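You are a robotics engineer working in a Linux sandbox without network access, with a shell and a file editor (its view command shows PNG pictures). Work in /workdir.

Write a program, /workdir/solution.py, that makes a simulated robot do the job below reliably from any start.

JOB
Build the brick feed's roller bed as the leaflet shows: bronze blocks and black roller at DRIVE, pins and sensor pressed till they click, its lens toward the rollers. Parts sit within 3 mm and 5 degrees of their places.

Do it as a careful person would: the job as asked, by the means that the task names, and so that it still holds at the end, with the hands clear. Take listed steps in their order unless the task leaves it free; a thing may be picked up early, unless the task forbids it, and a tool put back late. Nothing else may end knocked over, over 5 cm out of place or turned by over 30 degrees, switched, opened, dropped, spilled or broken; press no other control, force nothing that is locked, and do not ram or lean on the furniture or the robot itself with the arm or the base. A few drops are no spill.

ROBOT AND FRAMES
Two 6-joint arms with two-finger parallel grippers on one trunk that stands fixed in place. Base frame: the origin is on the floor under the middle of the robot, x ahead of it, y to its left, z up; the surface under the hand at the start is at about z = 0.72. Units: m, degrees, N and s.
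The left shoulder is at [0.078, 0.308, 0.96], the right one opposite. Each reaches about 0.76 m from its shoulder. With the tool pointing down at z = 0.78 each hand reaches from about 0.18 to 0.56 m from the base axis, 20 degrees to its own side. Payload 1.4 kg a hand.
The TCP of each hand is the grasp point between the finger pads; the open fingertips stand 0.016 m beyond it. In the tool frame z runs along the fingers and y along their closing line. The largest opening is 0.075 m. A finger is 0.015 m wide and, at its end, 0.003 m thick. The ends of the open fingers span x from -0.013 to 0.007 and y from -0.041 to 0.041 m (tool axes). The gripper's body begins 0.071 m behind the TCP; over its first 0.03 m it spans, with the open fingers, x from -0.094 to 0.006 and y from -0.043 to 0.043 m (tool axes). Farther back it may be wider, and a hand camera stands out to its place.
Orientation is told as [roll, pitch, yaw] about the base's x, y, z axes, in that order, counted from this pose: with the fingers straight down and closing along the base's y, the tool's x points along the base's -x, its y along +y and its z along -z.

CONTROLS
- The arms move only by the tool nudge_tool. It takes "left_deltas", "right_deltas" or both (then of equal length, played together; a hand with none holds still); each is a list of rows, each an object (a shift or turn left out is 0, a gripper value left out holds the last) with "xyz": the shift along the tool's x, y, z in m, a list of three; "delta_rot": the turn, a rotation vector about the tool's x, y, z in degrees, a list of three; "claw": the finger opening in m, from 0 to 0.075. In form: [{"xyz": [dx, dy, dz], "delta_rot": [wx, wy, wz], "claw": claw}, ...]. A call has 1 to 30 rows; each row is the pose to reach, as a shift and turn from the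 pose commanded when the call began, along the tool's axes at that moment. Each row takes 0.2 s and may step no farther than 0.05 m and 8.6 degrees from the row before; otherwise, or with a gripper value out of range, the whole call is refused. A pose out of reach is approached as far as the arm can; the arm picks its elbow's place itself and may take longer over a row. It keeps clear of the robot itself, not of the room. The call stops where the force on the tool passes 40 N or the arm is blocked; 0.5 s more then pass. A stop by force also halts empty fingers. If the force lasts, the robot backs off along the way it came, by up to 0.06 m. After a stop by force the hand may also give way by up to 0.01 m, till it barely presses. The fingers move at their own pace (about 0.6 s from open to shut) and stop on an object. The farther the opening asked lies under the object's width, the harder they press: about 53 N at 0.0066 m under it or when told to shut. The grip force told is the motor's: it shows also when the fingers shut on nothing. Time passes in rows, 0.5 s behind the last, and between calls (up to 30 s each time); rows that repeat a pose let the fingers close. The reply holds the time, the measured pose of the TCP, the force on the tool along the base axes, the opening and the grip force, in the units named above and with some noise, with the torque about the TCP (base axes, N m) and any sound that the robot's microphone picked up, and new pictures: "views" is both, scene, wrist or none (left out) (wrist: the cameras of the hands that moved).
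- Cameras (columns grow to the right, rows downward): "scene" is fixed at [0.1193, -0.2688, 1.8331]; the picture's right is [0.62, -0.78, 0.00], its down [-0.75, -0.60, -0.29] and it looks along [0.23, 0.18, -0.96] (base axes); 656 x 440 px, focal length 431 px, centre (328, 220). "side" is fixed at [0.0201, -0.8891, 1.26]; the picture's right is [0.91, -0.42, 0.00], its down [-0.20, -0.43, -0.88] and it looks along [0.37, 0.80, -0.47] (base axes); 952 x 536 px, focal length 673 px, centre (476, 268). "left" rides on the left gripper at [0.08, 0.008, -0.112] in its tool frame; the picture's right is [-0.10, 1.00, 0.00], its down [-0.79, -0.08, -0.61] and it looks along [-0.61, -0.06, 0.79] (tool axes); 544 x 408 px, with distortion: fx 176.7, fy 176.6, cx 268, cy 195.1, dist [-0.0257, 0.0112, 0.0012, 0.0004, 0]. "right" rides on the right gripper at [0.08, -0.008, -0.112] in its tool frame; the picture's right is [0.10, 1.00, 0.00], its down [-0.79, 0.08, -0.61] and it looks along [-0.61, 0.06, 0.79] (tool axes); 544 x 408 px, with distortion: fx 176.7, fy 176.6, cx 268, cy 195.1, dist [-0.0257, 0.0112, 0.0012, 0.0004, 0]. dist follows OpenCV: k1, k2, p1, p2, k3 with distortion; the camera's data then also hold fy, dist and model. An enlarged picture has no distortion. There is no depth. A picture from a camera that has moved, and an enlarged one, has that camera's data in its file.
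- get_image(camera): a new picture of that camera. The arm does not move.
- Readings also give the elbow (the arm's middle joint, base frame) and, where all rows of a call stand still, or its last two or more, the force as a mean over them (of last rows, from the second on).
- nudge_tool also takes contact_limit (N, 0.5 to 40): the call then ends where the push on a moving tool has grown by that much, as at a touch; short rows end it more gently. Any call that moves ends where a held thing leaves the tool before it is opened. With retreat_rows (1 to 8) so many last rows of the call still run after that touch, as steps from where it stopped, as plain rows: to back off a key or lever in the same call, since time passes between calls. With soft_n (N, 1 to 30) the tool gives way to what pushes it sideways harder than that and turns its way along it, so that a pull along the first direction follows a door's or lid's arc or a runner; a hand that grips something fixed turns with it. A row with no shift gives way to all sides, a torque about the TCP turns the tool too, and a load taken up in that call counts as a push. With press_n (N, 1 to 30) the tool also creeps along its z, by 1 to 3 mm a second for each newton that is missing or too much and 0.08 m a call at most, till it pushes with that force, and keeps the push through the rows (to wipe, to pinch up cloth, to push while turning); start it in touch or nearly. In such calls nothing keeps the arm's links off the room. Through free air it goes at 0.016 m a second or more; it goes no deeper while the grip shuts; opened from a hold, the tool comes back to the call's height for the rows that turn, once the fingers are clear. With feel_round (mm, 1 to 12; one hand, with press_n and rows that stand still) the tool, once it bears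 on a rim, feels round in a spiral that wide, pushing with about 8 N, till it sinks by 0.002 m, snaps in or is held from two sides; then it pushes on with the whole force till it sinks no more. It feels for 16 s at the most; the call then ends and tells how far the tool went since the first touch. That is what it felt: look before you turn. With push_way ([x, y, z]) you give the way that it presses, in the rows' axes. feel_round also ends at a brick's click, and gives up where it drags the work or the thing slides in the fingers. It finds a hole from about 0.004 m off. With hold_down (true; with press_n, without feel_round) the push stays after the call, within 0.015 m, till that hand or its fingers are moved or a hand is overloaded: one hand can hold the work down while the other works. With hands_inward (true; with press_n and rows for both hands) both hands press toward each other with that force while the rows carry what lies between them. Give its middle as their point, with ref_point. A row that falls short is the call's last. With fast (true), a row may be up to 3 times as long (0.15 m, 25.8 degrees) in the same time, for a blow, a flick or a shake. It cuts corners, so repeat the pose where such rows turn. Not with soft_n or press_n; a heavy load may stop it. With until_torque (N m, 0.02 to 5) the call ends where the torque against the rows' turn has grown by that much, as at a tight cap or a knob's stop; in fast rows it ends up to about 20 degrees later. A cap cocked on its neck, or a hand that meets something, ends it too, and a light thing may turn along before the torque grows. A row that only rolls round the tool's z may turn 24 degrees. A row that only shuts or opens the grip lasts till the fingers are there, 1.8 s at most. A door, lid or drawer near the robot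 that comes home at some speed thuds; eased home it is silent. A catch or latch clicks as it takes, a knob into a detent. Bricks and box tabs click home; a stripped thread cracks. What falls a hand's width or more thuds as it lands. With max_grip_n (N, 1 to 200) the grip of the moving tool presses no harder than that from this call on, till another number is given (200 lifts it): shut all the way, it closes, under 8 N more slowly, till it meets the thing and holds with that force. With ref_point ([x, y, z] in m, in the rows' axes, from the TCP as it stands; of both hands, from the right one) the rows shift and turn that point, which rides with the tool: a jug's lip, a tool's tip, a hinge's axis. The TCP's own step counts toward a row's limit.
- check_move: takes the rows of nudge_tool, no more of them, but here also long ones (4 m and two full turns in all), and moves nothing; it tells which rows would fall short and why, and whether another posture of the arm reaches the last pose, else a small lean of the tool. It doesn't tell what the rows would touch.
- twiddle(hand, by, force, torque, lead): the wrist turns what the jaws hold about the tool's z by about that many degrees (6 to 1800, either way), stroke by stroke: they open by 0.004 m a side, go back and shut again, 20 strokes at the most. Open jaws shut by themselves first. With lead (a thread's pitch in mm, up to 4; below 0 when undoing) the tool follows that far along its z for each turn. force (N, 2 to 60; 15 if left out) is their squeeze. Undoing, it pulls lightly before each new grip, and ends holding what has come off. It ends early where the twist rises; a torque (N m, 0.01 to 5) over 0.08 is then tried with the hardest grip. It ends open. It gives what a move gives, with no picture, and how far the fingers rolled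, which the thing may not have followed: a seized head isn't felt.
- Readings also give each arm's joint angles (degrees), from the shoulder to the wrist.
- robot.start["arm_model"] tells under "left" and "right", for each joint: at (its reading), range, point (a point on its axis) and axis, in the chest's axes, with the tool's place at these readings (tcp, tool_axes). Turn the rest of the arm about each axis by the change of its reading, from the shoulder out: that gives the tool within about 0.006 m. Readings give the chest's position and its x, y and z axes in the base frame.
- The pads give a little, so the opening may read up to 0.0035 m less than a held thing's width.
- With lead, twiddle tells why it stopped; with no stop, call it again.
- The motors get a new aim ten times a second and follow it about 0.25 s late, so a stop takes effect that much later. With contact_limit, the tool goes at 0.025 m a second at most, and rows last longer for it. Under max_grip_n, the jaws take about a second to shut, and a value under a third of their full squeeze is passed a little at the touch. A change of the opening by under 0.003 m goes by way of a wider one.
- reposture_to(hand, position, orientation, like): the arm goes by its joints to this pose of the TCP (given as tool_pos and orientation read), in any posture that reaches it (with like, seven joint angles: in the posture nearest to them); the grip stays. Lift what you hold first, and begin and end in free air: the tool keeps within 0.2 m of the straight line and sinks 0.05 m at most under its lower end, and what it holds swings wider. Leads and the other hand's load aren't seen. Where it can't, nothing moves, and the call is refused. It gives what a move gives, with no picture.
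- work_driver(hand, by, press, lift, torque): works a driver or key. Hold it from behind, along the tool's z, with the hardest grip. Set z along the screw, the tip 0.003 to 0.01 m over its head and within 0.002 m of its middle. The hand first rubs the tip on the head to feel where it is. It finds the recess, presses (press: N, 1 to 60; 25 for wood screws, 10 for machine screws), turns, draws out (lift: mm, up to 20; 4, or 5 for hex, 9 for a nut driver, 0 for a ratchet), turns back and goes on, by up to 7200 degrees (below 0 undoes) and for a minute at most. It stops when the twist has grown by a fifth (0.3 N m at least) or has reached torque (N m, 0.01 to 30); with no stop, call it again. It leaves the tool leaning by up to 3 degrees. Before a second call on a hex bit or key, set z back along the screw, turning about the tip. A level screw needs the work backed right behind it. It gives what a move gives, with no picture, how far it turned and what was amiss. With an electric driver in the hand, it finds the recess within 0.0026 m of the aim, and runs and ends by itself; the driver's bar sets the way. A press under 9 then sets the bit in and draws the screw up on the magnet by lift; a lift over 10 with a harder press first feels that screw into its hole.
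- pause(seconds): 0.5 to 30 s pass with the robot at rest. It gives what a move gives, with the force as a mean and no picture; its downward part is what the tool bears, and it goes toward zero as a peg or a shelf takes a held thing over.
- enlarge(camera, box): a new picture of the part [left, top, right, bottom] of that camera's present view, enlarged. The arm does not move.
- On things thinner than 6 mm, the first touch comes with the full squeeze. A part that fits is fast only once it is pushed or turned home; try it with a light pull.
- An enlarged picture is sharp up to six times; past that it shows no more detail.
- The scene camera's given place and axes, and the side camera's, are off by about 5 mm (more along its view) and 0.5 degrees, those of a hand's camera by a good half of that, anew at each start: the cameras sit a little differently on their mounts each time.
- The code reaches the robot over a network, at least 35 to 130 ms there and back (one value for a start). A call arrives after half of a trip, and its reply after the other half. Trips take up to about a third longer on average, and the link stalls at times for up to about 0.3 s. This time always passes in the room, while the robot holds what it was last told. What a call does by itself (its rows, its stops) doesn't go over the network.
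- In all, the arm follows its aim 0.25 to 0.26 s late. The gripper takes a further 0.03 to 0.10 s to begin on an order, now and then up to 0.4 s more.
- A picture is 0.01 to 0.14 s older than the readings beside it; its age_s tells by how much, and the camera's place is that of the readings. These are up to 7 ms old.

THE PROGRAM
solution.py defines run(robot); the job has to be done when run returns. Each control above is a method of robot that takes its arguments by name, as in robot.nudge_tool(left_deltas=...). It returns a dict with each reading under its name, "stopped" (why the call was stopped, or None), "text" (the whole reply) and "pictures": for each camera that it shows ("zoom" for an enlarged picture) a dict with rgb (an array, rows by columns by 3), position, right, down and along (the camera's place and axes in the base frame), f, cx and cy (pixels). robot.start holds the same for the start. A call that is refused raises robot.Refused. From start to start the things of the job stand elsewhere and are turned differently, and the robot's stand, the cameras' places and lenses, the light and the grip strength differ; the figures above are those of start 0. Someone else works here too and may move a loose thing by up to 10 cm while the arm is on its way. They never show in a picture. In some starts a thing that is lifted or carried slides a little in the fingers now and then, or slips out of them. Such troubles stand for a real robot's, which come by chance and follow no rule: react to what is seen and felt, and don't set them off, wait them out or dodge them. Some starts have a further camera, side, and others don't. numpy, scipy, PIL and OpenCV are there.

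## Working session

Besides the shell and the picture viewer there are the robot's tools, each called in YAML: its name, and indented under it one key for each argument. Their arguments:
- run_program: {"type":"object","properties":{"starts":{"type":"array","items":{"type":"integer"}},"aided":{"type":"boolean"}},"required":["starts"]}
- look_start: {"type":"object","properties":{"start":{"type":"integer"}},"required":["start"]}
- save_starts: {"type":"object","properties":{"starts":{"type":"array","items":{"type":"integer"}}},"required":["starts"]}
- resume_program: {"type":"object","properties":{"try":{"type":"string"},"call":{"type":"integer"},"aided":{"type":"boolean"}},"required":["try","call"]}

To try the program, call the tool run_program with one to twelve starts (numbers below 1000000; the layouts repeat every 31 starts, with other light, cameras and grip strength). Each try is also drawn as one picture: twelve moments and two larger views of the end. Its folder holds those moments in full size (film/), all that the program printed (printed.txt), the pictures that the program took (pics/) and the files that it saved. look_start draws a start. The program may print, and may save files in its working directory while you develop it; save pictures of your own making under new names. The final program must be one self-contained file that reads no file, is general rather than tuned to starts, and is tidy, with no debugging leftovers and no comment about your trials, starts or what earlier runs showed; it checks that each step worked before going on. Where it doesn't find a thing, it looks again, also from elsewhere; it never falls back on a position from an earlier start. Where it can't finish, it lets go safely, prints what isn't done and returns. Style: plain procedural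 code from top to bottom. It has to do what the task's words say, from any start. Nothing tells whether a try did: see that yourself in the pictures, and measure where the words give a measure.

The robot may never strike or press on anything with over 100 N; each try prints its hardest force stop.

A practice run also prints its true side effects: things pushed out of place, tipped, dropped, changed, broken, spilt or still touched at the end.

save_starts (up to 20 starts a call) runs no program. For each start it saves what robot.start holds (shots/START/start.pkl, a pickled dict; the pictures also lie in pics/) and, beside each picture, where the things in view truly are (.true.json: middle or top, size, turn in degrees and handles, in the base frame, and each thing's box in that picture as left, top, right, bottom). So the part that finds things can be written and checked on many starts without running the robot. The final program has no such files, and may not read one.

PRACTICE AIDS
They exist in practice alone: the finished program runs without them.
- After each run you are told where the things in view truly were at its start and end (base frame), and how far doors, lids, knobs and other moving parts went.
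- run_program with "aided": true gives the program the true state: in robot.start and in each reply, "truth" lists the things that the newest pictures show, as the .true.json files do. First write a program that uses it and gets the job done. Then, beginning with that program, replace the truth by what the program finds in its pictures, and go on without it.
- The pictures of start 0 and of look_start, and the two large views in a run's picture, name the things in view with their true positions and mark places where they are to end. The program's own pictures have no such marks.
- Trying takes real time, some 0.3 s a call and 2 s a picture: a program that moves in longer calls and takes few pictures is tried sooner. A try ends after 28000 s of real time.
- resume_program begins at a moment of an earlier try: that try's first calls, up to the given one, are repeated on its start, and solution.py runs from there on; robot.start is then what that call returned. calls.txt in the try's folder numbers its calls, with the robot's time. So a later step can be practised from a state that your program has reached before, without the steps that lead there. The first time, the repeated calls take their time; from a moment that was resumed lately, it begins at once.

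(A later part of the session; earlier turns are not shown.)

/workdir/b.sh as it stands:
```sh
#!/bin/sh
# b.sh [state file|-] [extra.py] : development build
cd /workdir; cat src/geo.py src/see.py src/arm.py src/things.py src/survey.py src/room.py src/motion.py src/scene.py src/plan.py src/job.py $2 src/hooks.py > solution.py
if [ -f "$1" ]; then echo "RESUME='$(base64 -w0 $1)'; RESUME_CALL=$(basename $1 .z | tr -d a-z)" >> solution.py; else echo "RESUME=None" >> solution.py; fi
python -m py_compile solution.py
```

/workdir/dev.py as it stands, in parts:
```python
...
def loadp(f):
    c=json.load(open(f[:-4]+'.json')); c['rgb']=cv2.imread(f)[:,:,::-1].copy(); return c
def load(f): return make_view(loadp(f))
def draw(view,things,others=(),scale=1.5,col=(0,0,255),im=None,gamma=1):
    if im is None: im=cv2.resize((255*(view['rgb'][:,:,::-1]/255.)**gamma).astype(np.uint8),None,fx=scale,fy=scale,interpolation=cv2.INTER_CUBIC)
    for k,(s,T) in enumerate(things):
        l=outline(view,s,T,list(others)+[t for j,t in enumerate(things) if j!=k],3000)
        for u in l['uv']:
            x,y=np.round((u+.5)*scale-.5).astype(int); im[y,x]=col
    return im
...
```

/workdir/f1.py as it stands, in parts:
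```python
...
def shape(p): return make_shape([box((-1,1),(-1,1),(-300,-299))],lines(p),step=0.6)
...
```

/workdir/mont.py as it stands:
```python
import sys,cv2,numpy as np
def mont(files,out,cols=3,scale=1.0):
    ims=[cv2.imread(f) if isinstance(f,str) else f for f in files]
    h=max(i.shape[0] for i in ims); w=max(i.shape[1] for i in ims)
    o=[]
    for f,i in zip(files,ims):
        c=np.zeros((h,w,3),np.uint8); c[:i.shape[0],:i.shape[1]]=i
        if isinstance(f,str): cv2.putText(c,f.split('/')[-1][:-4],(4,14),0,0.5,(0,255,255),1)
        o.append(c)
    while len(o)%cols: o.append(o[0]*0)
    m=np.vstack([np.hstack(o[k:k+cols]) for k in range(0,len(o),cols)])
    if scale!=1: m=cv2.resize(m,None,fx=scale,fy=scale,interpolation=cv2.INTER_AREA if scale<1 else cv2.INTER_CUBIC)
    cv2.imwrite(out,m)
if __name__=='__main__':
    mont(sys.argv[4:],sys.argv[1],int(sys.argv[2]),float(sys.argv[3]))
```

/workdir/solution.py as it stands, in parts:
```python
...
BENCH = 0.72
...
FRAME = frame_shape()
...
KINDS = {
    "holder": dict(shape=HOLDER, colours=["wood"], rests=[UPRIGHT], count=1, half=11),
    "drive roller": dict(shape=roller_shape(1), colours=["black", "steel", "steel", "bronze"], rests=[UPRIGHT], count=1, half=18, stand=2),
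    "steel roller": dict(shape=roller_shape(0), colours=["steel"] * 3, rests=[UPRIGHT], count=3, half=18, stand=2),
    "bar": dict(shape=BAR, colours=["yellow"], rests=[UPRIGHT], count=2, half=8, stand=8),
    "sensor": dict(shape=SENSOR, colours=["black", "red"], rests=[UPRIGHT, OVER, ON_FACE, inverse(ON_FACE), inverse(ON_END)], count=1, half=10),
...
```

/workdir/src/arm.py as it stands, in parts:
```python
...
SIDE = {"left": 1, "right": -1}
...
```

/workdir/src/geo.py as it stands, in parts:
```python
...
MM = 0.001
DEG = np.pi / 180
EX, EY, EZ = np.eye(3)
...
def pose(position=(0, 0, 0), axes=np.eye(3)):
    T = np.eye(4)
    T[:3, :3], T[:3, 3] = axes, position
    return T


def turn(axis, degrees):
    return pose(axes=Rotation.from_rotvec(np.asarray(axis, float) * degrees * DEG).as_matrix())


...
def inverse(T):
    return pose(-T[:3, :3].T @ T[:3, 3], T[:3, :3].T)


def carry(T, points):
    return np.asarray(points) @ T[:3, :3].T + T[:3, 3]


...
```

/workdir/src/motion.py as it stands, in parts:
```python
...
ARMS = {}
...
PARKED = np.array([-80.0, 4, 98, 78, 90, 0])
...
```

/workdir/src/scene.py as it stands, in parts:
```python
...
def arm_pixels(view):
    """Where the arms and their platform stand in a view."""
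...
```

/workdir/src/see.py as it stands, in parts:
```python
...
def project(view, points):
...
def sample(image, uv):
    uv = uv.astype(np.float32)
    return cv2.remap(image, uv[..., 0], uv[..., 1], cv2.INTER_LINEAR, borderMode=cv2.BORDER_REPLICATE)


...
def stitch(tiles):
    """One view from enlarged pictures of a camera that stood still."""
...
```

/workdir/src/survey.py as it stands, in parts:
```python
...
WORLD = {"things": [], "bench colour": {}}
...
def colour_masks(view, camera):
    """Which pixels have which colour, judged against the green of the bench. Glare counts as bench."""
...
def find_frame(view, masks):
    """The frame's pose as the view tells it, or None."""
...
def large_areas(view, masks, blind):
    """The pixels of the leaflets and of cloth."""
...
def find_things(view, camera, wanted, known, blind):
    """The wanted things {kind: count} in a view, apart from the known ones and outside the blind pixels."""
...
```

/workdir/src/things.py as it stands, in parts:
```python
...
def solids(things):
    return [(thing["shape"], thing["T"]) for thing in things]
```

View /workdir/pics/a.png

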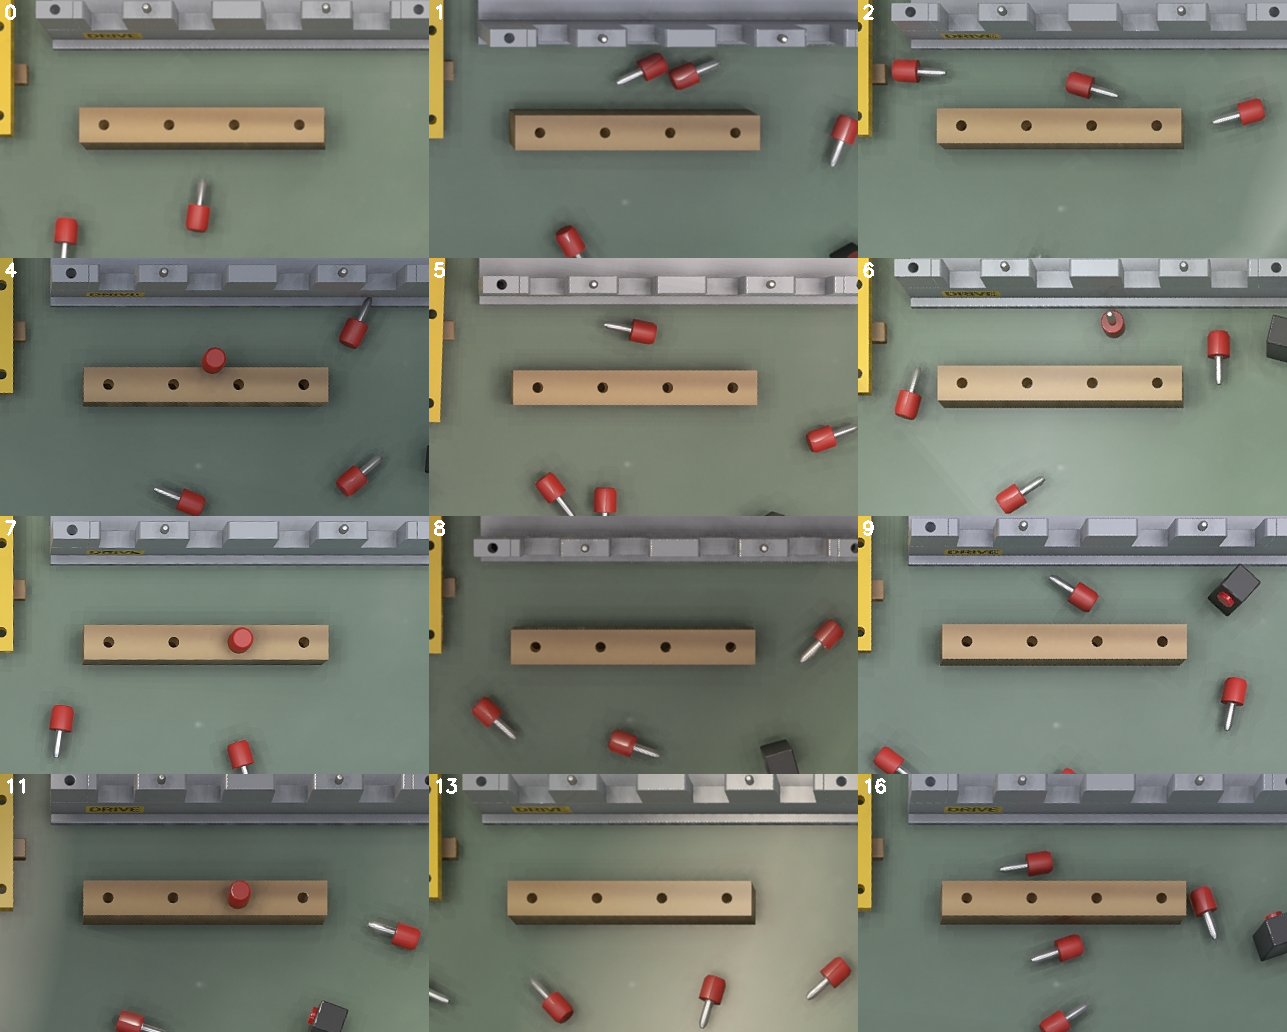

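```bash
cd /workdir && export OMP_NUM_THREADS=1 && (python t.py 0 1 2 4 5 6 > /tmp/a.txt 2>&1 & python t.py 7 8 9 11 13 16 > /tmp/b.txt 2>&1; wait; cat /tmp/a.txt /tmp/b.txt); grep -h -i "left the\|leaves\|slip\|thud" runs/013_*/log.txt | cut -c1-260 | head; grep -h MISHAP runs/013_*/log.txt | cut -d' ' -f3- | cut -c1-90 | sort | uniq -c | sort -rn
```

```text
0 3.5 18.7 s 18 h118 d125 s118 s99 b138 b132 p130 p123 p123 p116 b128 b126 n133 n132 n130 n129 n127 n126
     [ 1  0  1  1  0  1  0  1  6 66  3  3  0  0] [90, 90, 89, 90] [7, 7, 7, 7]
1 2.6 18.4 s 19 h111 d125 s117 s114 s112 b139 b139 p130 p128 p123 p121 b128 b120 n135 n134 n133 n133 n131 n128
     [1 1 0 1 1 1 0 0 5 1 1 1 3 2] [89, 89, 89, 90] [7, 7, 7, 7]
2 2.7 14.2 s 20 h123 d129 s126 s114 s104 b138 b135 s126 p130 p130 p125 p124 b131 b121 n133 n132 n131 n131 n131 n128
     [1 1 0 0 0 0 0 1 6 2 4 3 0 1] [0, 90, 90, 89, 90] [20, 7, 7, 7, 7]
4 2.5 12.7 s 19 h121 d129 s125 s116 s107 b140 b135 s126 p133 p129 p121 b135 b130 n137 n137 n137 n136 n133 n132
     [1 1 0 1 0 0 0 0 5 1 1 1 0 1] [0, 89, 89, 90] [19, 7, 7, 7]
5 2.6 14.0 s 20 h137 d123 s118 s116 s101 b140 b140 s139 p137 p137 p135 p125 b138 b136 n138 n138 n136 n134 n133 n129
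     [1 0 0 0 1 0 0 1 6 1 1 1 2 2] [1, 89, 89, 89, 89] [20, 7, 7, 7, 7]
6 3.1 22.6 s 20 h110 d130 s123 s108 s89 b138 b133 s127 p139 p135 p130 p126 b133 b126 n134 n133 n132 n131 n126 n113
     [1 1 1 1 0 1 0 0 6 4 3 2 2 1] [0, 89, 90, 89, 179] [20, 7, 7, 7, 8]
7 4.3 16.3 s 20 h113 d130 s109 s107 s97 b139 b139 s139 p134 p133 p132 p126 b135 b135 n136 n136 n135 n134 n133 n132
     [1 1 1 0 0 0 0 0 6 1 1 1 1 0] [0, 89, 90, 1, 90] [20, 7, 7, 30, 7]
8 2.5 8.1 s 20 h140 d121 s124 s119 s116 b138 b138 s134 p135 p134 p126 p119 b129 b117 n133 n133 n131 n131 n130 n128
     [1 1 0 0 1 0 0 1 6 2 4 3 1 1] [0, 89, 89, 89, 89] [20, 7, 7, 7, 7]
9 3.0 11.9 s 20 h128 d131 s122 s109 s108 b140 b140 s138 p137 p137 p134 p132 b133 b128 n138 n138 n137 n136 n133 n131
     [0 1 0 1 0 0 0 0 5 1 1 1 1 1] [0, 89, 89, 90, 89] [20, 7, 7, 7, 7]
11 2.6 16.0 s 16 h117 d130 s129 s127 s126 b140 b136 s125 p136 p131 p129 p122 b129 b126 n135 n132
     [  1   1 108  65   0  60 135   1   6   0   0   0   1   0] [0, 90, 89, 0, 89] [20, 7, 7, 30, 7]
13 2.4 30.6 s 19 h104 s117 s114 s114 b138 b137 s97 p138 p136 p133 p133 b123 b119 n137 n136 n135 n134 n134 n131
     [ 1  1  0  0  0  1  0  1 42  3  3  4  1  1] [89, 89, 88, 89, 90] [9, 7, 7, 7, 7]
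16 4.3 16.0 s 20 h117 d125 s126 s116 s107 b140 b138 s124 p133 p127 p122 p110 b132 b128 n138 n135 n133 n132 n132 n130
     [1 1 0 0 0 0 1 1 6 1 1 1 1 1] [0, 90, 89, 90, 89] [19, 7, 7, 7, 7]
     16 stopped in row 5 (right hand): the arm was blocked; the commanded pose is now the measured
      6 stopped in row 5 (left hand): the arm was blocked; the commanded pose is now the measured 
      3 the hand's camera does not find the frame
      3 a nylon block does not go in
      3 a bar does not go in
      2 a steel roller is not seated
      2 a steel roller does not go in
      2 a nylon block is not where it was
      1 stopped in row 2 (left hand): the force on the tool passed its limit at 40 N (the readings
      1 a sensor is missing
      1 a nylon block is not seated
      1 a bar is not seated
```

```bash
cd /workdir && export OMP_NUM_THREADS=1 && python t.py 0 1 11 13 | cut -c1-100
```

```text
0 3.5 19.1 s 18 h118 d125 s118 s99 b138 b132 p130 p123 p123 p116 b128 b126 n133 n132 n130 n129 n127 
     [ 1  0  1  1  0  1  0  1  6 66  3  3  0  0] [90, 90, 89, 90] [7, 7, 7, 7]
1 3.9 21.8 s 19 h111 d125 s117 s114 s112 b139 b139 p130 p128 p123 p121 b128 b120 n135 n134 n133 n133
     [1 1 0 1 1 1 0 0 5 1 1 1 3 2] [89, 89, 89, 90] [7, 7, 7, 7]
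11 4.0 20.1 s 16 h117 d130 s129 s127 s126 b140 b136 s125 p136 p131 p129 p122 b129 b126 n135 n132
     [  1   1 108  65   0  60 135   1   6   0   0   0   1   0] [0, 90, 89, 0, 89] [20, 7, 7, 30, 7]
13 3.4 32.7 s 19 h104 s117 s114 s114 b138 b137 s97 p138 p136 p133 p133 b123 b119 n137 n136 n135 n134
     [ 1  1  0  0  0  1  0  1 42  3  3  4  1  1] [89, 89, 88, 89, 90] [9, 7, 7, 7, 7]
```

View /workdir/pics/a.png

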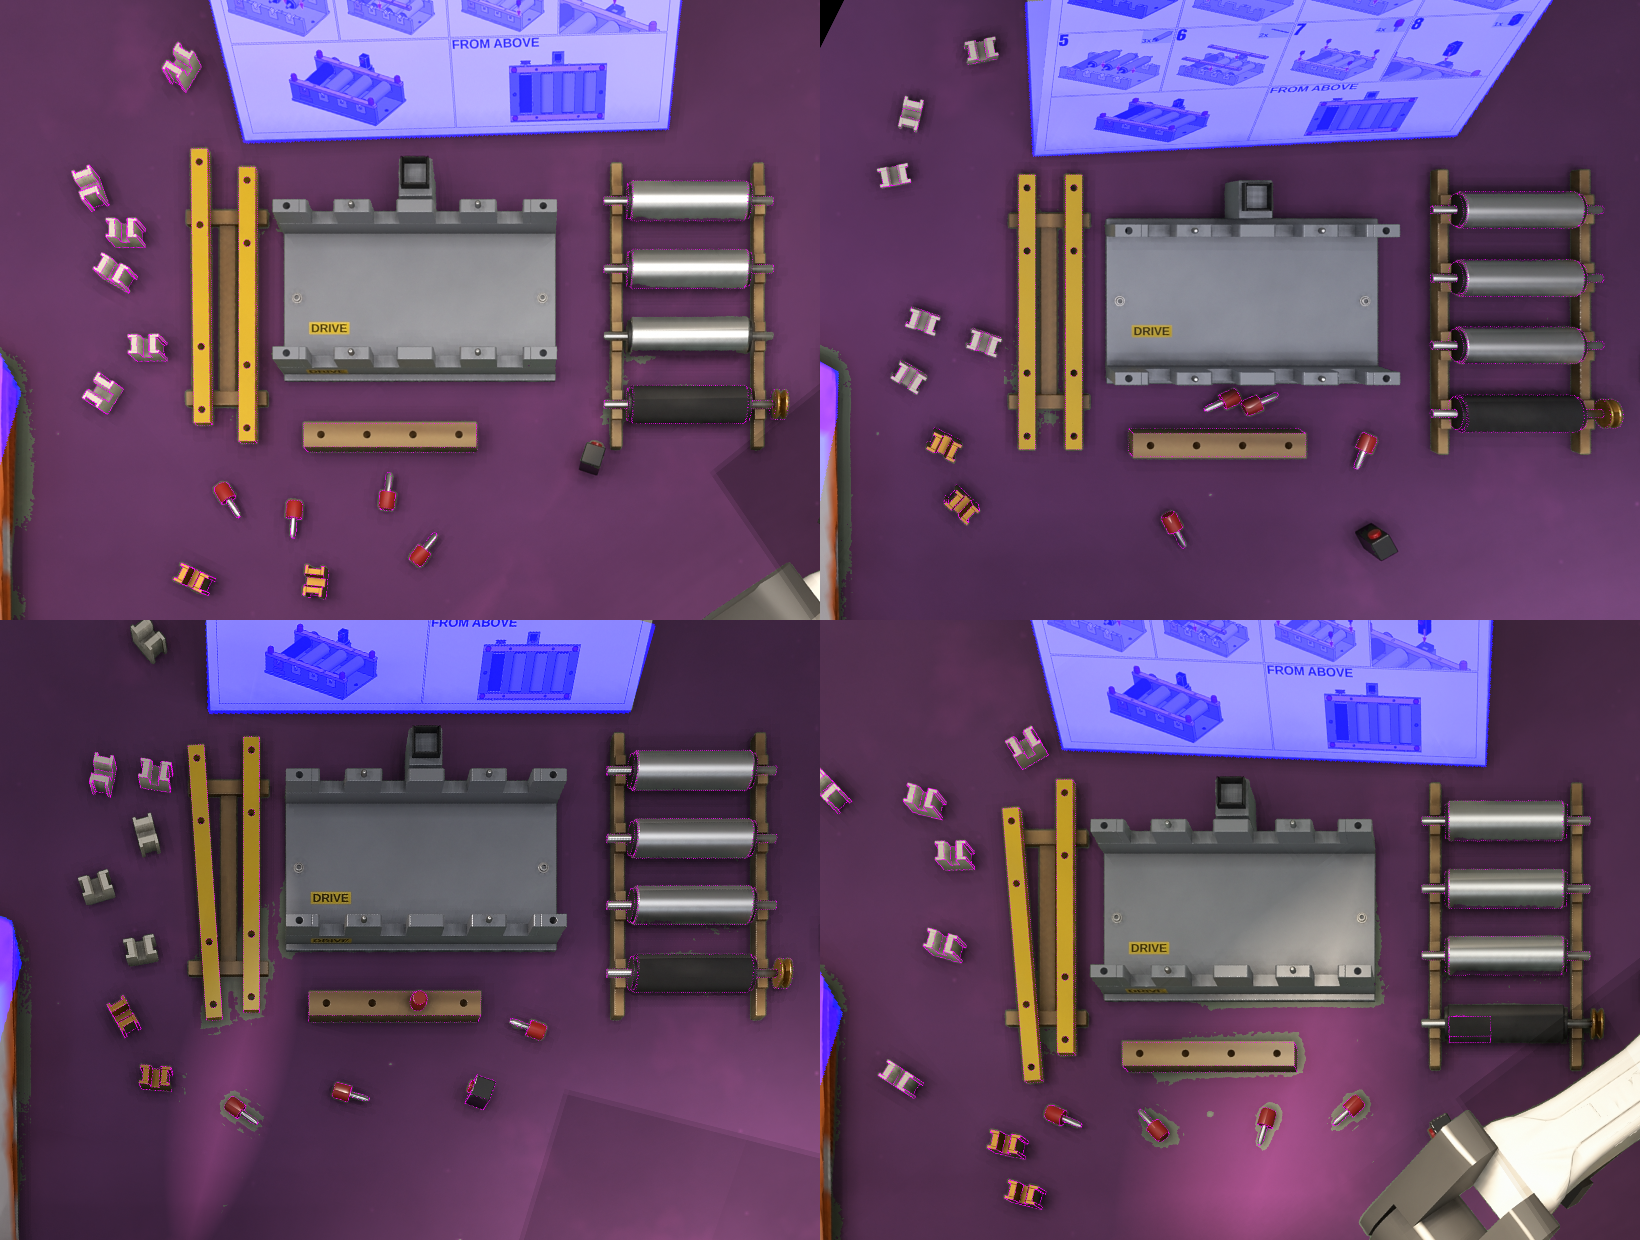

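```bash
cd /workdir && ls runs/013_start9/pics | head -30 | tr '\n' ' '; cat > x0.py <<'E'


def DEV_STEPS(steps): return []
E
./b.sh - x0.py
```

```text
000_left.json 000_left.png 000_right.json 000_right.png 000_scene.json 000_scene.png 000_side.json 000_side.png 002_left.json 002_left.png 003_zoom.json 003_zoom.png 007_right.json 007_right.png 008_zoom.json 008_zoom.png 011_zoom.json 011_zoom.png 012_zoom.json 012_zoom.png 013_zoom.json 013_zoom.png 014_zoom.json 014_zoom.png 015_zoom.json 015_zoom.png 016_zoom.json 016_zoom.png 017_zoom.json 017_zoom.png 
```

run_program:
  starts: [1,3,6,10,12,14,15,17,18,19]

```text
start 1: the program ran to its end; ended at 16 s after 22 calls; force stops 0; side effects: none; picture: runs/014_start1/film.png
truly, at the start (base frame, m): bronze bearing block middle [0.32, 0.269, 0.733], turned -133.0 degrees; bronze bearing block middle [0.379, 0.286, 0.733], turned 64.0 degrees; nylon bearing block middle [0.446, 0.321, 0.733], turned -122.0 degrees; nylon bearing block middle [0.48, 0.247, 0.733], turned -108.0 degrees; nylon bearing block middle [0.644, 0.335, 0.733], turned -79.0 degrees; nylon bearing block middle [0.501, 0.307, 0.733], turned 72.0 degrees; nylon bearing block middle [0.705, 0.319, 0.733], turned -13.0 degrees; nylon bearing block middle [0.768, 0.25, 0.733], turned 100.0 degrees; drive roller middle [0.41, -0.281, 0.74], turned 180.0 degrees; steel roller middle [0.477, -0.275, 0.74], turned 180.0 degrees; steel roller middle [0.543, -0.275, 0.74], turned 180.0 degrees; steel roller middle [0.61, -0.275, 0.74], turned 180.0 degrees; keeper bar middle [0.51, 0.205, 0.733], turned 0.0 degrees; keeper bar middle [0.51, 0.159, 0.733], turned 0.0 degrees; lock pin middle [0.293, 0.056, 0.728], turned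 120.0 degrees; lock pin middle [0.419, 0.011, 0.728], turned 25.0 degrees
truly, at the end (base frame, m): bronze bearing block middle [0.32, 0.269, 0.733], turned -133.0 degrees; bronze bearing block middle [0.379, 0.286, 0.733], turned 64.0 degrees; nylon bearing block middle [0.446, 0.321, 0.733], turned -122.0 degrees; nylon bearing block middle [0.48, 0.247, 0.733], turned -108.0 degrees; nylon bearing block middle [0.644, 0.335, 0.733], turned -79.0 degrees; nylon bearing block middle [0.501, 0.307, 0.733], turned 72.0 degrees; nylon bearing block middle [0.705, 0.319, 0.733], turned -13.0 degrees; nylon bearing block middle [0.768, 0.25, 0.733], turned 100.0 degrees; drive roller middle [0.41, -0.281, 0.74], turned 180.0 degrees; steel roller middle [0.477, -0.275, 0.74], turned 180.0 degrees; steel roller middle [0.543, -0.275, 0.74], turned 180.0 degrees; steel roller middle [0.61, -0.275, 0.74], turned 180.0 degrees; keeper bar middle [0.51, 0.205, 0.733], turned 0.0 degrees; keeper bar middle [0.51, 0.159, 0.733], turned 0.0 degrees; lock pin middle [0.293, 0.056, 0.728], turned 120.0 degrees; lock pin middle [0.419, 0.011, 0.728], turned 25.0 degrees

start 3: the program ran to its end; ended at 15 s after 23 calls; force stops 0; side effects: none; picture: runs/014_start3/film.png
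truly, at the start (base frame, m): bronze bearing block middle [0.249, 0.157, 0.733], turned -130.0 degrees; bronze bearing block middle [0.309, 0.127, 0.733], turned 2.0 degrees; nylon bearing block middle [0.433, 0.256, 0.733], turned 109.0 degrees; nylon bearing block middle [0.434, 0.207, 0.733], turned -84.0 degrees; nylon bearing block middle [0.682, 0.32, 0.733], turned -23.0 degrees; nylon bearing block middle [0.556, 0.24, 0.733], turned -79.0 degrees; nylon bearing block middle [0.632, 0.301, 0.733], turned 69.0 degrees; nylon bearing block middle [0.629, 0.21, 0.733], turned 53.0 degrees; drive roller middle [0.41, -0.331, 0.74], turned 180.0 degrees; steel roller middle [0.477, -0.325, 0.74], turned 180.0 degrees; steel roller middle [0.543, -0.325, 0.74], turned 180.0 degrees; steel roller middle [0.61, -0.325, 0.74], turned 180.0 degrees; keeper bar middle [0.492, 0.158, 0.733], turned -1.0 degrees; keeper bar middle [0.499, 0.105, 0.733], turned 3.0 degrees; lock pin middle [0.383, 0.068, 0.728], turned 45.0 degrees; lock pin middle [0.28, -0.043, 0.728], turned 87.0 degrees
truly, at the end (base frame, m): bronze bearing block middle [0.249, 0.157, 0.733], turned -130.0 degrees; bronze bearing block middle [0.309, 0.127, 0.733], turned 2.0 degrees; nylon bearing block middle [0.433, 0.256, 0.733], turned 109.0 degrees; nylon bearing block middle [0.434, 0.207, 0.733], turned -84.0 degrees; nylon bearing block middle [0.682, 0.32, 0.733], turned -23.0 degrees; nylon bearing block middle [0.556, 0.24, 0.733], turned -79.0 degrees; nylon bearing block middle [0.632, 0.301, 0.733], turned 69.0 degrees; nylon bearing block middle [0.629, 0.21, 0.733], turned 53.0 degrees; drive roller middle [0.41, -0.331, 0.74], turned 180.0 degrees; steel roller middle [0.477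, -0.325, 0.74], turned 180.0 degrees; steel roller middle [0.543, -0.325, 0.74], turned 180.0 degrees; steel roller middle [0.61, -0.325, 0.74], turned 180.0 degrees; keeper bar middle [0.492, 0.158, 0.733], turned -1.0 degrees; keeper bar middle [0.499, 0.105, 0.733], turned 3.0 degrees; lock pin middle [0.383, 0.068, 0.728], turned 45.0 degrees; lock pin middle [0.28, -0.043, 0.728], turned 87.0 degrees

start 6: the program ran to its end; ended at 15 s after 19 calls; force stops 0; side effects: none; picture: runs/014_start6/film.png
truly, at the start (base frame, m): bronze bearing block middle [0.224, 0.197, 0.733], turned 161.0 degrees; bronze bearing block middle [0.329, 0.221, 0.733], turned -126.0 degrees; nylon bearing block middle [0.54, 0.266, 0.733], turned 22.0 degrees; nylon bearing block middle [0.506, 0.21, 0.733], turned -92.0 degrees; nylon bearing block middle [0.697, 0.293, 0.733], turned -125.0 degrees; nylon bearing block middle [0.616, 0.232, 0.733], turned -21.0 degrees; nylon bearing block middle [0.609, 0.297, 0.733], turned 146.0 degrees; nylon bearing block middle [0.682, 0.2, 0.733], turned -24.0 degrees; drive roller middle [0.46, -0.331, 0.74], turned 180.0 degrees; steel roller middle [0.527, -0.325, 0.74], turned 180.0 degrees; steel roller middle [0.593, -0.325, 0.74], turned 180.0 degrees; steel roller middle [0.66, -0.325, 0.74], turned 180.0 degrees; keeper bar middle [0.56, 0.155, 0.733], turned 0.0 degrees; keeper bar middle [0.56, 0.109, 0.733], turned 0.0 degrees; lock pin middle [0.357, -0.004, 0.728], turned -147.0 degrees; lock pin middle [0.428, 0.073, 0.728], turned -106.0 degrees
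truly, at the end (base frame, m): bronze bearing block middle [0.224, 0.197, 0.733], turned 161.0 degrees; bronze bearing block middle [0.329, 0.221, 0.733], turned -126.0 degrees; nylon bearing block middle [0.54, 0.266, 0.733], turned 22.0 degrees; nylon bearing block middle [0.506, 0.21, 0.733], turned -92.0 degrees; nylon bearing block middle [0.697, 0.293, 0.733], turned -125.0 degrees; nylon bearing block middle [0.616, 0.232, 0.733], turned -21.0 degrees; nylon bearing block middle [0.609, 0.297, 0.733], turned 146.0 degrees; nylon bearing block middle [0.682, 0.2, 0.733], turned -24.0 degrees; drive roller middle [0.46, -0.331, 0.74], turned 180.0 degrees; steel roller middle [0.527, -0.325, 0.74], turned 180.0 degrees; steel roller middle [0.593, -0.325, 0.74], turned 180.0 degrees; steel roller middle [0.66, -0.325, 0.74], turned 180.0 degrees; keeper bar middle [0.56, 0.155, 0.733], turned 0.0 degrees; keeper bar middle [0.56, 0.109, 0.733], turned 0.0 degrees; lock pin middle [0.357, -0.004, 0.728], turned -147.0 degrees; lock pin middle [0.428, 0.073, 0.728], turned -106.0 degrees

start 10: the program ran to its end; ended at 16 s after 21 calls; force stops 0; side effects: none; picture: runs/014_start10/film.png
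truly, at the start (base frame, m): bronze bearing block middle [0.233, 0.185, 0.733], turned -33.0 degrees; bronze bearing block middle [0.224, 0.016, 0.733], turned -116.0 degrees; nylon bearing block middle [0.366, 0.229, 0.733], turned -124.0 degrees; nylon bearing block middle [0.462, 0.224, 0.733], turned 36.0 degrees; nylon bearing block middle [0.544, 0.272, 0.733], turned -105.0 degrees; nylon bearing block middle [0.528, 0.208, 0.733], turned -100.0 degrees; nylon bearing block middle [0.643, 0.26, 0.733], turned -115.0 degrees; nylon bearing block middle [0.574, 0.226, 0.733], turned 22.0 degrees; drive roller middle [0.41, -0.331, 0.74], turned 180.0 degrees; steel roller middle [0.477, -0.325, 0.74], turned 180.0 degrees; steel roller middle [0.543, -0.325, 0.74], turned 180.0 degrees; steel roller middle [0.61, -0.325, 0.74], turned 180.0 degrees; keeper bar middle [0.507, 0.157, 0.733], turned 0.0 degrees; keeper bar middle [0.496, 0.101, 0.733], turned -1.0 degrees; lock pin middle [0.339, 0.169, 0.728], turned 156.0 degrees; lock pin middle [0.332, -0.001, 0.728], turned -153.0 degrees
truly, at the end (base frame, m): bronze bearing block middle [0.233, 0.185, 0.733], turned -33.0 degrees; bronze bearing block middle [0.224, 0.016, 0.733], turned -116.0 degrees; nylon bearing block middle [0.366, 0.229, 0.733], turned -124.0 degrees; nylon bearing block middle [0.462, 0.224, 0.733], turned 36.0 degrees; nylon bearing block middle [0.544, 0.272, 0.733], turned -105.0 degrees; nylon bearing block middle [0.528, 0.208, 0.733], turned -100.0 degrees; nylon bearing block middle [0.643, 0.26, 0.733], turned -115.0 degrees; nylon bearing block middle [0.574, 0.226, 0.733], turned 22.0 degrees; drive roller middle [0.41, -0.331, 0.74], turned 180.0 degrees; steel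 roller middle [0.477, -0.325, 0.74], turned 180.0 degrees; steel roller middle [0.543, -0.325, 0.74], turned 180.0 degrees; steel roller middle [0.61, -0.325, 0.74], turned 180.0 degrees; keeper bar middle [0.507, 0.157, 0.733], turned 0.0 degrees; keeper bar middle [0.496, 0.101, 0.733], turned -1.0 degrees; lock pin middle [0.339, 0.169, 0.728], turned 156.0 degrees; lock pin middle [0.332, -0.001, 0.728], turned -153.0 degrees

start 12: the program ran to its end; ended at 16 s after 19 calls; force stops 0; side effects: none; picture: runs/014_start12/film.png
truly, at the start (base frame, m): bronze bearing block middle [0.478, 0.192, 0.733], turned -87.0 degrees; bronze bearing block middle [0.436, 0.22, 0.733], turned -123.0 degrees; nylon bearing block middle [0.374, 0.205, 0.733], turned -177.0 degrees; nylon bearing block middle [0.518, 0.225, 0.733], turned -104.0 degrees; nylon bearing block middle [0.617, 0.256, 0.733], turned 174.0 degrees; nylon bearing block middle [0.572, 0.198, 0.733], turned -88.0 degrees; nylon bearing block middle [0.715, 0.267, 0.733], turned -77.0 degrees; nylon bearing block middle [0.659, 0.202, 0.733], turned -94.0 degrees; drive roller middle [0.46, -0.331, 0.74], turned 180.0 degrees; steel roller middle [0.527, -0.325, 0.74], turned 180.0 degrees; steel roller middle [0.593, -0.325, 0.74], turned 180.0 degrees; steel roller middle [0.66, -0.325, 0.74], turned 180.0 degrees; keeper bar middle [0.559, 0.152, 0.733], turned -1.0 degrees; keeper bar middle [0.549, 0.103, 0.733], turned 1.0 degrees; lock pin middle [0.385, 0.137, 0.728], turned -177.0 degrees; lock pin middle [0.297, 0.012, 0.728], turned 148.0 degrees
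truly, at the end (base frame, m): bronze bearing block middle [0.478, 0.192, 0.733], turned -87.0 degrees; bronze bearing block middle [0.436, 0.22, 0.733], turned -123.0 degrees; nylon bearing block middle [0.374, 0.205, 0.733], turned -177.0 degrees; nylon bearing block middle [0.518, 0.225, 0.733], turned -104.0 degrees; nylon bearing block middle [0.617, 0.256, 0.733], turned 174.0 degrees; nylon bearing block middle [0.572, 0.198, 0.733], turned -88.0 degrees; nylon bearing block middle [0.715, 0.267, 0.733], turned -77.0 degrees; nylon bearing block middle [0.659, 0.202, 0.733], turned -94.0 degrees; drive roller middle [0.46, -0.331, 0.74], turned 180.0 degrees; steel roller middle [0.527, -0.325, 0.74], turned 180.0 degrees; steel roller middle [0.593, -0.325, 0.74], turned 180.0 degrees; steel roller middle [0.66, -0.325, 0.74], turned 180.0 degrees; keeper bar middle [0.559, 0.152, 0.733], turned -1.0 degrees; keeper bar middle [0.549, 0.103, 0.733], turned 1.0 degrees; lock pin middle [0.385, 0.137, 0.728], turned -177.0 degrees; lock pin middle [0.297, 0.012, 0.728], turned 148.0 degrees

start 14: the program ran to its end; ended at 16 s after 19 calls; force stops 0; side effects: none; picture: runs/014_start14/film.png
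truly, at the start (base frame, m): bronze bearing block middle [0.276, 0.258, 0.733], turned 99.0 degrees; bronze bearing block middle [0.351, 0.304, 0.733], turned -87.0 degrees; nylon bearing block middle [0.504, 0.325, 0.733], turned -85.0 degrees; nylon bearing block middle [0.449, 0.293, 0.733], turned -82.0 degrees; nylon bearing block middle [0.583, 0.405, 0.733], turned -38.0 degrees; nylon bearing block middle [0.404, 0.276, 0.733], turned 147.0 degrees; nylon bearing block middle [0.74, 0.328, 0.733], turned 90.0 degrees; nylon bearing block middle [0.535, 0.267, 0.733], turned -121.0 degrees; drive roller middle [0.41, -0.281, 0.74], turned 180.0 degrees; steel roller middle [0.477, -0.275, 0.74], turned 180.0 degrees; steel roller middle [0.543, -0.275, 0.74], turned 180.0 degrees; steel roller middle [0.61, -0.275, 0.74], turned 180.0 degrees; keeper bar middle [0.517, 0.21, 0.733], turned 0.0 degrees; keeper bar middle [0.5, 0.154, 0.733], turned 3.0 degrees; lock pin middle [0.197, 0.049, 0.728], turned 21.0 degrees; lock pin middle [0.274, -0.003, 0.728], turned -155.0 degrees
truly, at the end (base frame, m): bronze bearing block middle [0.276, 0.258, 0.733], turned 99.0 degrees; bronze bearing block middle [0.351, 0.304, 0.733], turned -87.0 degrees; nylon bearing block middle [0.504, 0.325, 0.733], turned -85.0 degrees; nylon bearing block middle [0.449, 0.293, 0.733], turned -82.0 degrees; nylon bearing block middle [0.583, 0.405, 0.733], turned -38.0 degrees; nylon bearing block middle [0.404, 0.276, 0.733], turned 147.0 degrees; nylon bearing block middle [0.74, 0.328, 0.733], turned 90.0 degrees; nylon bearing block middle [0.535, 0.267, 0.733], turned -121.0 degrees; drive roller middle [0.41, -0.281, 0.74], turned 180.0 degrees; steel roller middle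 [0.477, -0.275, 0.74], turned 180.0 degrees; steel roller middle [0.543, -0.275, 0.74], turned 180.0 degrees; steel roller middle [0.61, -0.275, 0.74], turned 180.0 degrees; keeper bar middle [0.517, 0.21, 0.733], turned 0.0 degrees; keeper bar middle [0.5, 0.154, 0.733], turned 3.0 degrees; lock pin middle [0.197, 0.049, 0.728], turned 21.0 degrees; lock pin middle [0.274, -0.003, 0.728], turned -155.0 degrees

start 15: the program ran to its end; ended at 17 s after 21 calls; force stops 0; side effects: none; picture: runs/014_start15/film.png
truly, at the start (base frame, m): bronze bearing block middle [0.225, 0.147, 0.733], turned 141.0 degrees; bronze bearing block middle [0.354, 0.223, 0.733], turned 12.0 degrees; nylon bearing block middle [0.573, 0.214, 0.733], turned -103.0 degrees; nylon bearing block middle [0.44, 0.206, 0.733], turned -78.0 degrees; nylon bearing block middle [0.65, 0.33, 0.733], turned -94.0 degrees; nylon bearing block middle [0.529, 0.199, 0.733], turned -84.0 degrees; nylon bearing block middle [0.588, 0.271, 0.733], turned -94.0 degrees; nylon bearing block middle [0.654, 0.235, 0.733], turned -109.0 degrees; drive roller middle [0.411, -0.331, 0.74], turned -180.0 degrees; steel roller middle [0.478, -0.325, 0.74], turned 180.0 degrees; steel roller middle [0.543, -0.325, 0.74], turned -180.0 degrees; steel roller middle [0.61, -0.325, 0.74], turned -180.0 degrees; keeper bar middle [0.516, 0.154, 0.733], turned -2.0 degrees; keeper bar middle [0.51, 0.109, 0.733], turned 0.0 degrees; lock pin middle [0.233, -0.001, 0.728], turned 57.0 degrees; lock pin middle [0.428, 0.057, 0.728], turned -149.0 degrees
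truly, at the end (base frame, m): bronze bearing block middle [0.225, 0.147, 0.733], turned 141.0 degrees; bronze bearing block middle [0.354, 0.223, 0.733], turned 12.0 degrees; nylon bearing block middle [0.573, 0.214, 0.733], turned -103.0 degrees; nylon bearing block middle [0.44, 0.206, 0.733], turned -78.0 degrees; nylon bearing block middle [0.65, 0.33, 0.733], turned -94.0 degrees; nylon bearing block middle [0.529, 0.199, 0.733], turned -84.0 degrees; nylon bearing block middle [0.588, 0.271, 0.733], turned -94.0 degrees; nylon bearing block middle [0.654, 0.235, 0.733], turned -109.0 degrees; drive roller middle [0.411, -0.331, 0.74], turned -180.0 degrees; steel roller middle [0.478, -0.325, 0.74], turned 180.0 degrees; steel roller middle [0.543, -0.325, 0.74], turned -180.0 degrees; steel roller middle [0.61, -0.325, 0.74], turned -180.0 degrees; keeper bar middle [0.516, 0.154, 0.733], turned -2.0 degrees; keeper bar middle [0.51, 0.109, 0.733], turned 0.0 degrees; lock pin middle [0.233, -0.001, 0.728], turned 57.0 degrees; lock pin middle [0.428, 0.057, 0.728], turned -149.0 degrees

start 17: the program ran to its end; ended at 15 s after 17 calls; force stops 0; side effects: none; picture: runs/014_start17/film.png
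truly, at the start (base frame, m): bronze bearing block middle [0.394, 0.222, 0.733], turned 0.0 degrees; bronze bearing block middle [0.303, 0.078, 0.733], turned 145.0 degrees; nylon bearing block middle [0.454, 0.143, 0.733], turned -20.0 degrees; nylon bearing block middle [0.595, 0.203, 0.733], turned -173.0 degrees; nylon bearing block middle [0.643, 0.239, 0.733], turned 96.0 degrees; nylon bearing block middle [0.53, 0.159, 0.733], turned 122.0 degrees; nylon bearing block middle [0.581, 0.273, 0.733], turned -155.0 degrees; nylon bearing block middle [0.692, 0.182, 0.733], turned -81.0 degrees; drive roller middle [0.41, -0.381, 0.74], turned 180.0 degrees; steel roller middle [0.477, -0.375, 0.74], turned 180.0 degrees; steel roller middle [0.543, -0.375, 0.74], turned 180.0 degrees; steel roller middle [0.61, -0.375, 0.74], turned 180.0 degrees; keeper bar middle [0.51, 0.105, 0.733], turned 0.0 degrees; keeper bar middle [0.521, 0.062, 0.733], turned -1.0 degrees; lock pin middle [0.41, 0.006, 0.728], turned -169.0 degrees; lock pin middle [0.424, -0.081, 0.728], turned -142.0 degrees
truly, at the end (base frame, m): bronze bearing block middle [0.394, 0.222, 0.733], turned 0.0 degrees; bronze bearing block middle [0.303, 0.078, 0.733], turned 145.0 degrees; nylon bearing block middle [0.454, 0.143, 0.733], turned -20.0 degrees; nylon bearing block middle [0.595, 0.203, 0.733], turned -173.0 degrees; nylon bearing block middle [0.643, 0.239, 0.733], turned 96.0 degrees; nylon bearing block middle [0.53, 0.159, 0.733], turned 122.0 degrees; nylon bearing block middle [0.581, 0.273, 0.733], turned -155.0 degrees; nylon bearing block middle [0.692, 0.182, 0.733], turned -81.0 degrees; drive roller middle [0.41, -0.381, 0.74], turned 180.0 degrees; steel roller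 middle [0.477, -0.375, 0.74], turned 180.0 degrees; steel roller middle [0.543, -0.375, 0.74], turned 180.0 degrees; steel roller middle [0.61, -0.375, 0.74], turned 180.0 degrees; keeper bar middle [0.51, 0.105, 0.733], turned 0.0 degrees; keeper bar middle [0.521, 0.062, 0.733], turned -1.0 degrees; lock pin middle [0.41, 0.006, 0.728], turned -169.0 degrees; lock pin middle [0.424, -0.081, 0.728], turned -142.0 degrees

start 18: the program ran to its end; ended at 16 s after 24 calls; force stops 0; side effects: none; picture: runs/014_start18/film.png
truly, at the start (base frame, m): bronze bearing block middle [0.341, 0.284, 0.733], turned -133.0 degrees; bronze bearing block middle [0.277, 0.171, 0.733], turned -75.0 degrees; nylon bearing block middle [0.401, 0.277, 0.733], turned -92.0 degrees; nylon bearing block middle [0.459, 0.27, 0.733], turned -84.0 degrees; nylon bearing block middle [0.588, 0.285, 0.733], turned -18.0 degrees; nylon bearing block middle [0.516, 0.297, 0.733], turned -73.0 degrees; nylon bearing block middle [0.617, 0.345, 0.733], turned -161.0 degrees; nylon bearing block middle [0.677, 0.231, 0.733], turned -125.0 degrees; drive roller middle [0.411, -0.281, 0.74], turned -180.0 degrees; steel roller middle [0.478, -0.275, 0.74], turned 180.0 degrees; steel roller middle [0.543, -0.275, 0.74], turned -180.0 degrees; steel roller middle [0.61, -0.275, 0.74], turned -180.0 degrees; keeper bar middle [0.498, 0.204, 0.733], turned -1.0 degrees; keeper bar middle [0.515, 0.162, 0.733], turned 0.0 degrees; lock pin middle [0.298, 0.012, 0.728], turned -158.0 degrees; lock pin middle [0.344, 0.102, 0.728], turned 179.0 degrees
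truly, at the end (base frame, m): bronze bearing block middle [0.341, 0.284, 0.733], turned -133.0 degrees; bronze bearing block middle [0.277, 0.171, 0.733], turned -75.0 degrees; nylon bearing block middle [0.401, 0.277, 0.733], turned -92.0 degrees; nylon bearing block middle [0.459, 0.27, 0.733], turned -84.0 degrees; nylon bearing block middle [0.588, 0.285, 0.733], turned -18.0 degrees; nylon bearing block middle [0.516, 0.297, 0.733], turned -73.0 degrees; nylon bearing block middle [0.617, 0.345, 0.733], turned -161.0 degrees; nylon bearing block middle [0.677, 0.231, 0.733], turned -125.0 degrees; drive roller middle [0.411, -0.281, 0.74], turned -180.0 degrees; steel roller middle [0.478, -0.275, 0.74], turned 180.0 degrees; steel roller middle [0.543, -0.275, 0.74], turned -180.0 degrees; steel roller middle [0.61, -0.275, 0.74], turned -180.0 degrees; keeper bar middle [0.498, 0.204, 0.733], turned -1.0 degrees; keeper bar middle [0.515, 0.162, 0.733], turned 0.0 degrees; lock pin middle [0.298, 0.012, 0.728], turned -158.0 degrees; lock pin middle [0.344, 0.102, 0.728], turned 179.0 degrees

start 19: the program ran to its end; ended at 16 s after 22 calls; force stops 0; side effects: none; picture: runs/014_start19/film.png
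truly, at the start (base frame, m): bronze bearing block middle [0.231, 0.231, 0.733], turned -109.0 degrees; bronze bearing block middle [0.375, 0.257, 0.733], turned -155.0 degrees; nylon bearing block middle [0.544, 0.301, 0.733], turned -17.0 degrees; nylon bearing block middle [0.43, 0.251, 0.733], turned -86.0 degrees; nylon bearing block middle [0.666, 0.357, 0.733], turned 145.0 degrees; nylon bearing block middle [0.486, 0.254, 0.733], turned -60.0 degrees; nylon bearing block middle [0.676, 0.288, 0.733], turned 62.0 degrees; nylon bearing block middle [0.475, 0.307, 0.733], turned 143.0 degrees; drive roller middle [0.41, -0.281, 0.74], turned 180.0 degrees; steel roller middle [0.477, -0.275, 0.74], turned 180.0 degrees; steel roller middle [0.543, -0.275, 0.74], turned 180.0 degrees; steel roller middle [0.61, -0.275, 0.74], turned 180.0 degrees; keeper bar middle [0.506, 0.201, 0.733], turned 3.0 degrees; keeper bar middle [0.491, 0.15, 0.733], turned -1.0 degrees; lock pin middle [0.32, 0.063, 0.728], turned -6.0 degrees; lock pin middle [0.406, 0.083, 0.728], turned 30.0 degrees
truly, at the end (base frame, m): bronze bearing block middle [0.231, 0.231, 0.733], turned -109.0 degrees; bronze bearing block middle [0.375, 0.257, 0.733], turned -155.0 degrees; nylon bearing block middle [0.544, 0.301, 0.733], turned -17.0 degrees; nylon bearing block middle [0.43, 0.251, 0.733], turned -86.0 degrees; nylon bearing block middle [0.666, 0.357, 0.733], turned 145.0 degrees; nylon bearing block middle [0.486, 0.254, 0.733], turned -60.0 degrees; nylon bearing block middle [0.676, 0.288, 0.733], turned 62.0 degrees; nylon bearing block middle [0.475, 0.307, 0.733], turned 143.0 degrees; drive roller middle [0.41, -0.281, 0.74], turned 180.0 degrees; steel roller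 middle [0.477, -0.275, 0.74], turned 180.0 degrees; steel roller middle [0.543, -0.275, 0.74], turned 180.0 degrees; steel roller middle [0.61, -0.275, 0.74], turned 180.0 degrees; keeper bar middle [0.506, 0.201, 0.733], turned 3.0 degrees; keeper bar middle [0.491, 0.15, 0.733], turned -1.0 degrees; lock pin middle [0.32, 0.063, 0.728], turned -6.0 degrees; lock pin middle [0.406, 0.083, 0.728], turned 30.0 degrees
```

```bash
cd /workdir && export OMP_NUM_THREADS=1 && cat > mk.py <<'E'
exec(open('dev.py').read())
for s in range(20):
    r=sorted(glob.glob(f'runs/01[34]_start{s}'))[-1]; tiles=[]; last=None
    for f in sorted(glob.glob(r+'/pics/0[0-3]?_zoom.json')):
        c=json.load(open(f)); n=int(os.path.basename(f)[:3])
        if c['position'][2]>1.4:
            if last is not None and n>last+1: break
            tiles.append(loadp(f[:-5]+'.png')); last=n
    v=stitch(tiles); pickle.dump(v,open(f'/tmp/sv{s}.pkl','wb')); print(s,len(tiles),v['rgb'].shape,v['T'][:3,3],end=' | ')
E
python mk.py
cat > t.py <<'E'
exec(open('dev.py').read())
ims=[]
for s in map(int,sys.argv[1:]):
    WORLD['bench colour']={}
    v=pickle.load(open(f'/tmp/sv{s}.pkl','rb')); t0=time.time()
    tr=json.load(open(glob.glob(f'shots/{s}/pics/*scene*.true.json')[0])); tr=tr['things'] if isinstance(tr,dict) else tr
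    m=colour_masks(v,'scene'); T=find_frame(v,m); F=pose((*T[:2,3],BENCH))@turn(EZ,np.arctan2(T[1,0],T[0,0])/DEG); v['T']=F@inverse(T)@v['T']; t1=time.time()
    for h in SIDE: ARMS[h]={'q':PARKED,'model':np.zeros(18),'held':None}
    blind=arm_pixels(v); fr={'kind':'frame','shape':FRAME,'T':F}; WORLD['frame']=fr; WORLD['placed']=[]
    th=find_things(v,'scene',{k:KINDS[k]['count'] for k in KINDS},[fr],blind)
    off=np.median([min((x['T'][:3,3]-t['centre'] for x in th),key=np.linalg.norm) for t in tr],0)*(1,1,0); er=[]
    for t in tr:
        if 'pin' in t['name']: continue
        b=min(th,key=lambda x:np.linalg.norm(x['T'][:3,3]-off-t['centre'])); er.append(np.abs(b['T'][:3,3]-off-t['centre']).max()/MM)
        if b['T'][2,2]<0.9 and 'roller' not in t['name']: er[-1]=-99
    print(s,'%.0fs'%(time.time()-t1),len(th),' '.join('%s%d'%(t['kind'][0],100*t['sure']) for t in th if t['sure']<1.12),'err',[int(e) for e in er if abs(e)>6.5 or 0],'holder',(carry(inverse(F),next((t for t in th if t['kind']=='holder'),fr)['T'][:3,3])/MM).astype(int),[(int(np.degrees(np.arccos(t['T'][2,2]))),int((t['T'][2,3]-BENCH)/MM)) for t in th if t['kind']=='sensor' or t['kind']=='pin' and abs(t['T'][2,2])>.1])
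    pickle.dump((v['T'],F,[{k:x for k,x in t.items() if k!='shape'} for t in th]),open(f'/tmp/th{s}.pkl','wb'))
    im=draw(v,solids(th),solids([fr]),1,(255,0,255)); p,c=large_areas(v,m,blind); im[p|c|blind,0]=255; im[m['bench'],1]//=2
    g=np.stack(np.meshgrid(np.arange(0.46,-0.46,-0.001),np.arange(0.82,0.16,-0.001)),-1)[...,::-1]
    cv2.imwrite(f'/tmp/ov{s}.png',sample(im,project(v,np.dstack([g,np.full(g.shape[:2],0.72)]))))
E
cat > tt.sh <<'E'
export OMP_NUM_THREADS=1; python t.py 0 1 2 3 4 5 6 7 8 9 > /tmp/a.txt 2>&1 & python t.py 10 11 12 13 14 15 16 17 18 19 > /tmp/b.txt 2>&1; wait; cat /tmp/a.txt /tmp/b.txt
E
sh tt.sh
```

```text
0 10 (1711, 1944, 3) [ 0.12 -0.27  1.83] | 1 14 (1759, 1943, 3) [0.59 0.29 1.78] | 2 13 (1659, 2148, 3) [ 0.22 -0.2   1.81] | 3 15 (1515, 2103, 3) [ 0.06 -0.11  1.82] | 4 10 (1663, 1943, 3) [0.26 0.05 1.87] | 5 12 (1723, 1944, 3) [0.43 0.06 2.24] | 6 11 (1544, 1944, 3) [ 0.16 -0.17  1.89] | 7 12 (1295, 2255, 3) [ 0.18 -0.03  1.89] | 8 12 (1471, 1944, 3) [ 0.5  -0.07  1.86] | 9 11 (1724, 1943, 3) [0.15 0.17 1.8 ] | 10 13 (1724, 2228, 3) [0.   0.27 1.81] | 11 14 (1547, 2223, 3) [0.01 0.08 2.13] | 12 11 (1651, 1944, 3) [ 0.25 -0.28  1.78] | 13 14 (1687, 2191, 3) [-0.02 -0.4   2.15] | 14 11 (1495, 1835, 3) [ 0.18 -0.25  1.83] | 15 13 (1707, 2119, 3) [-0.08  0.22  2.16] | 16 9 (1296, 1943, 3) [-0.03 -0.01  2.18] | 17 9 (1295, 1943, 3) [0.08 0.04 2.17] | 18 16 (1759, 2239, 3) [0.39 0.15 2.17] | 19 14 (1760, 1943, 3) [0.55 0.26 2.21] | 0 25s 18 s100 err [62] holder [-140   27   10] []
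1 23s 20 h111 s109 err [] holder [-139   27   12] [(1, 19)]
2 18s 20 s110 s105 err [] holder [-140   27   11] [(0, 20)]
3 32s 14 h109 s110 s97 s97 err [98, 59, 188, 82, 143, 135] holder [-140   27   11] [(0, 20), (0, 30)]
4 16s 19 s110 s106 err [] holder [-140   26   11] [(0, 19)]
5 13s 20 s101 err [] holder [-139   27   12] [(1, 20)]
6 17s 20 h106 s109 s94 err [] holder [ -75 -486   10] [(0, 20), (179, 8)]
7 16s 19 s110 s106 err [68] holder [-140   27   11] [(0, 20), (0, 30)]
8 8s 20  err [] holder [-140   27   12] [(0, 20)]
9 13s 20 s110 s108 err [] holder [-140   27   12] [(0, 20)]
10 33s 15 s107 s103 err [-99, 66, 98, 50, 68] holder [-140   27   11] [(0, 19)]
11 19s 17  err [62, 59, 135] holder [-139   27   11] [(0, 20), (0, 30)]
12 26s 14 s109 s102 s94 err [-99, 38, 105, 47, 155, 99] holder [-140   27   11] [(0, 20)]
13 15s 20 h104 s111 err [] holder [-140   27   11] [(0, 20)]
14 19s 19 s104 s97 err [] holder [-140   27   11] []
15 18s 16 s102 err [86, 95, 44, 57] holder [-140   27   11] [(0, 19)]
16 14s 20 s104 err [] holder [-140   27   11] [(0, 19)]
17 16s 20 s109 s105 s103 s109 err [] holder [-140   27   11] [(0, 20)]
18 12s 20 s104 s101 s98 err [] holder [-139   27   12] [(1, 20), (0, 32)]
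19 13s 20 s109 s106 err [] holder [-141   27   12] [(0, 20)]
```

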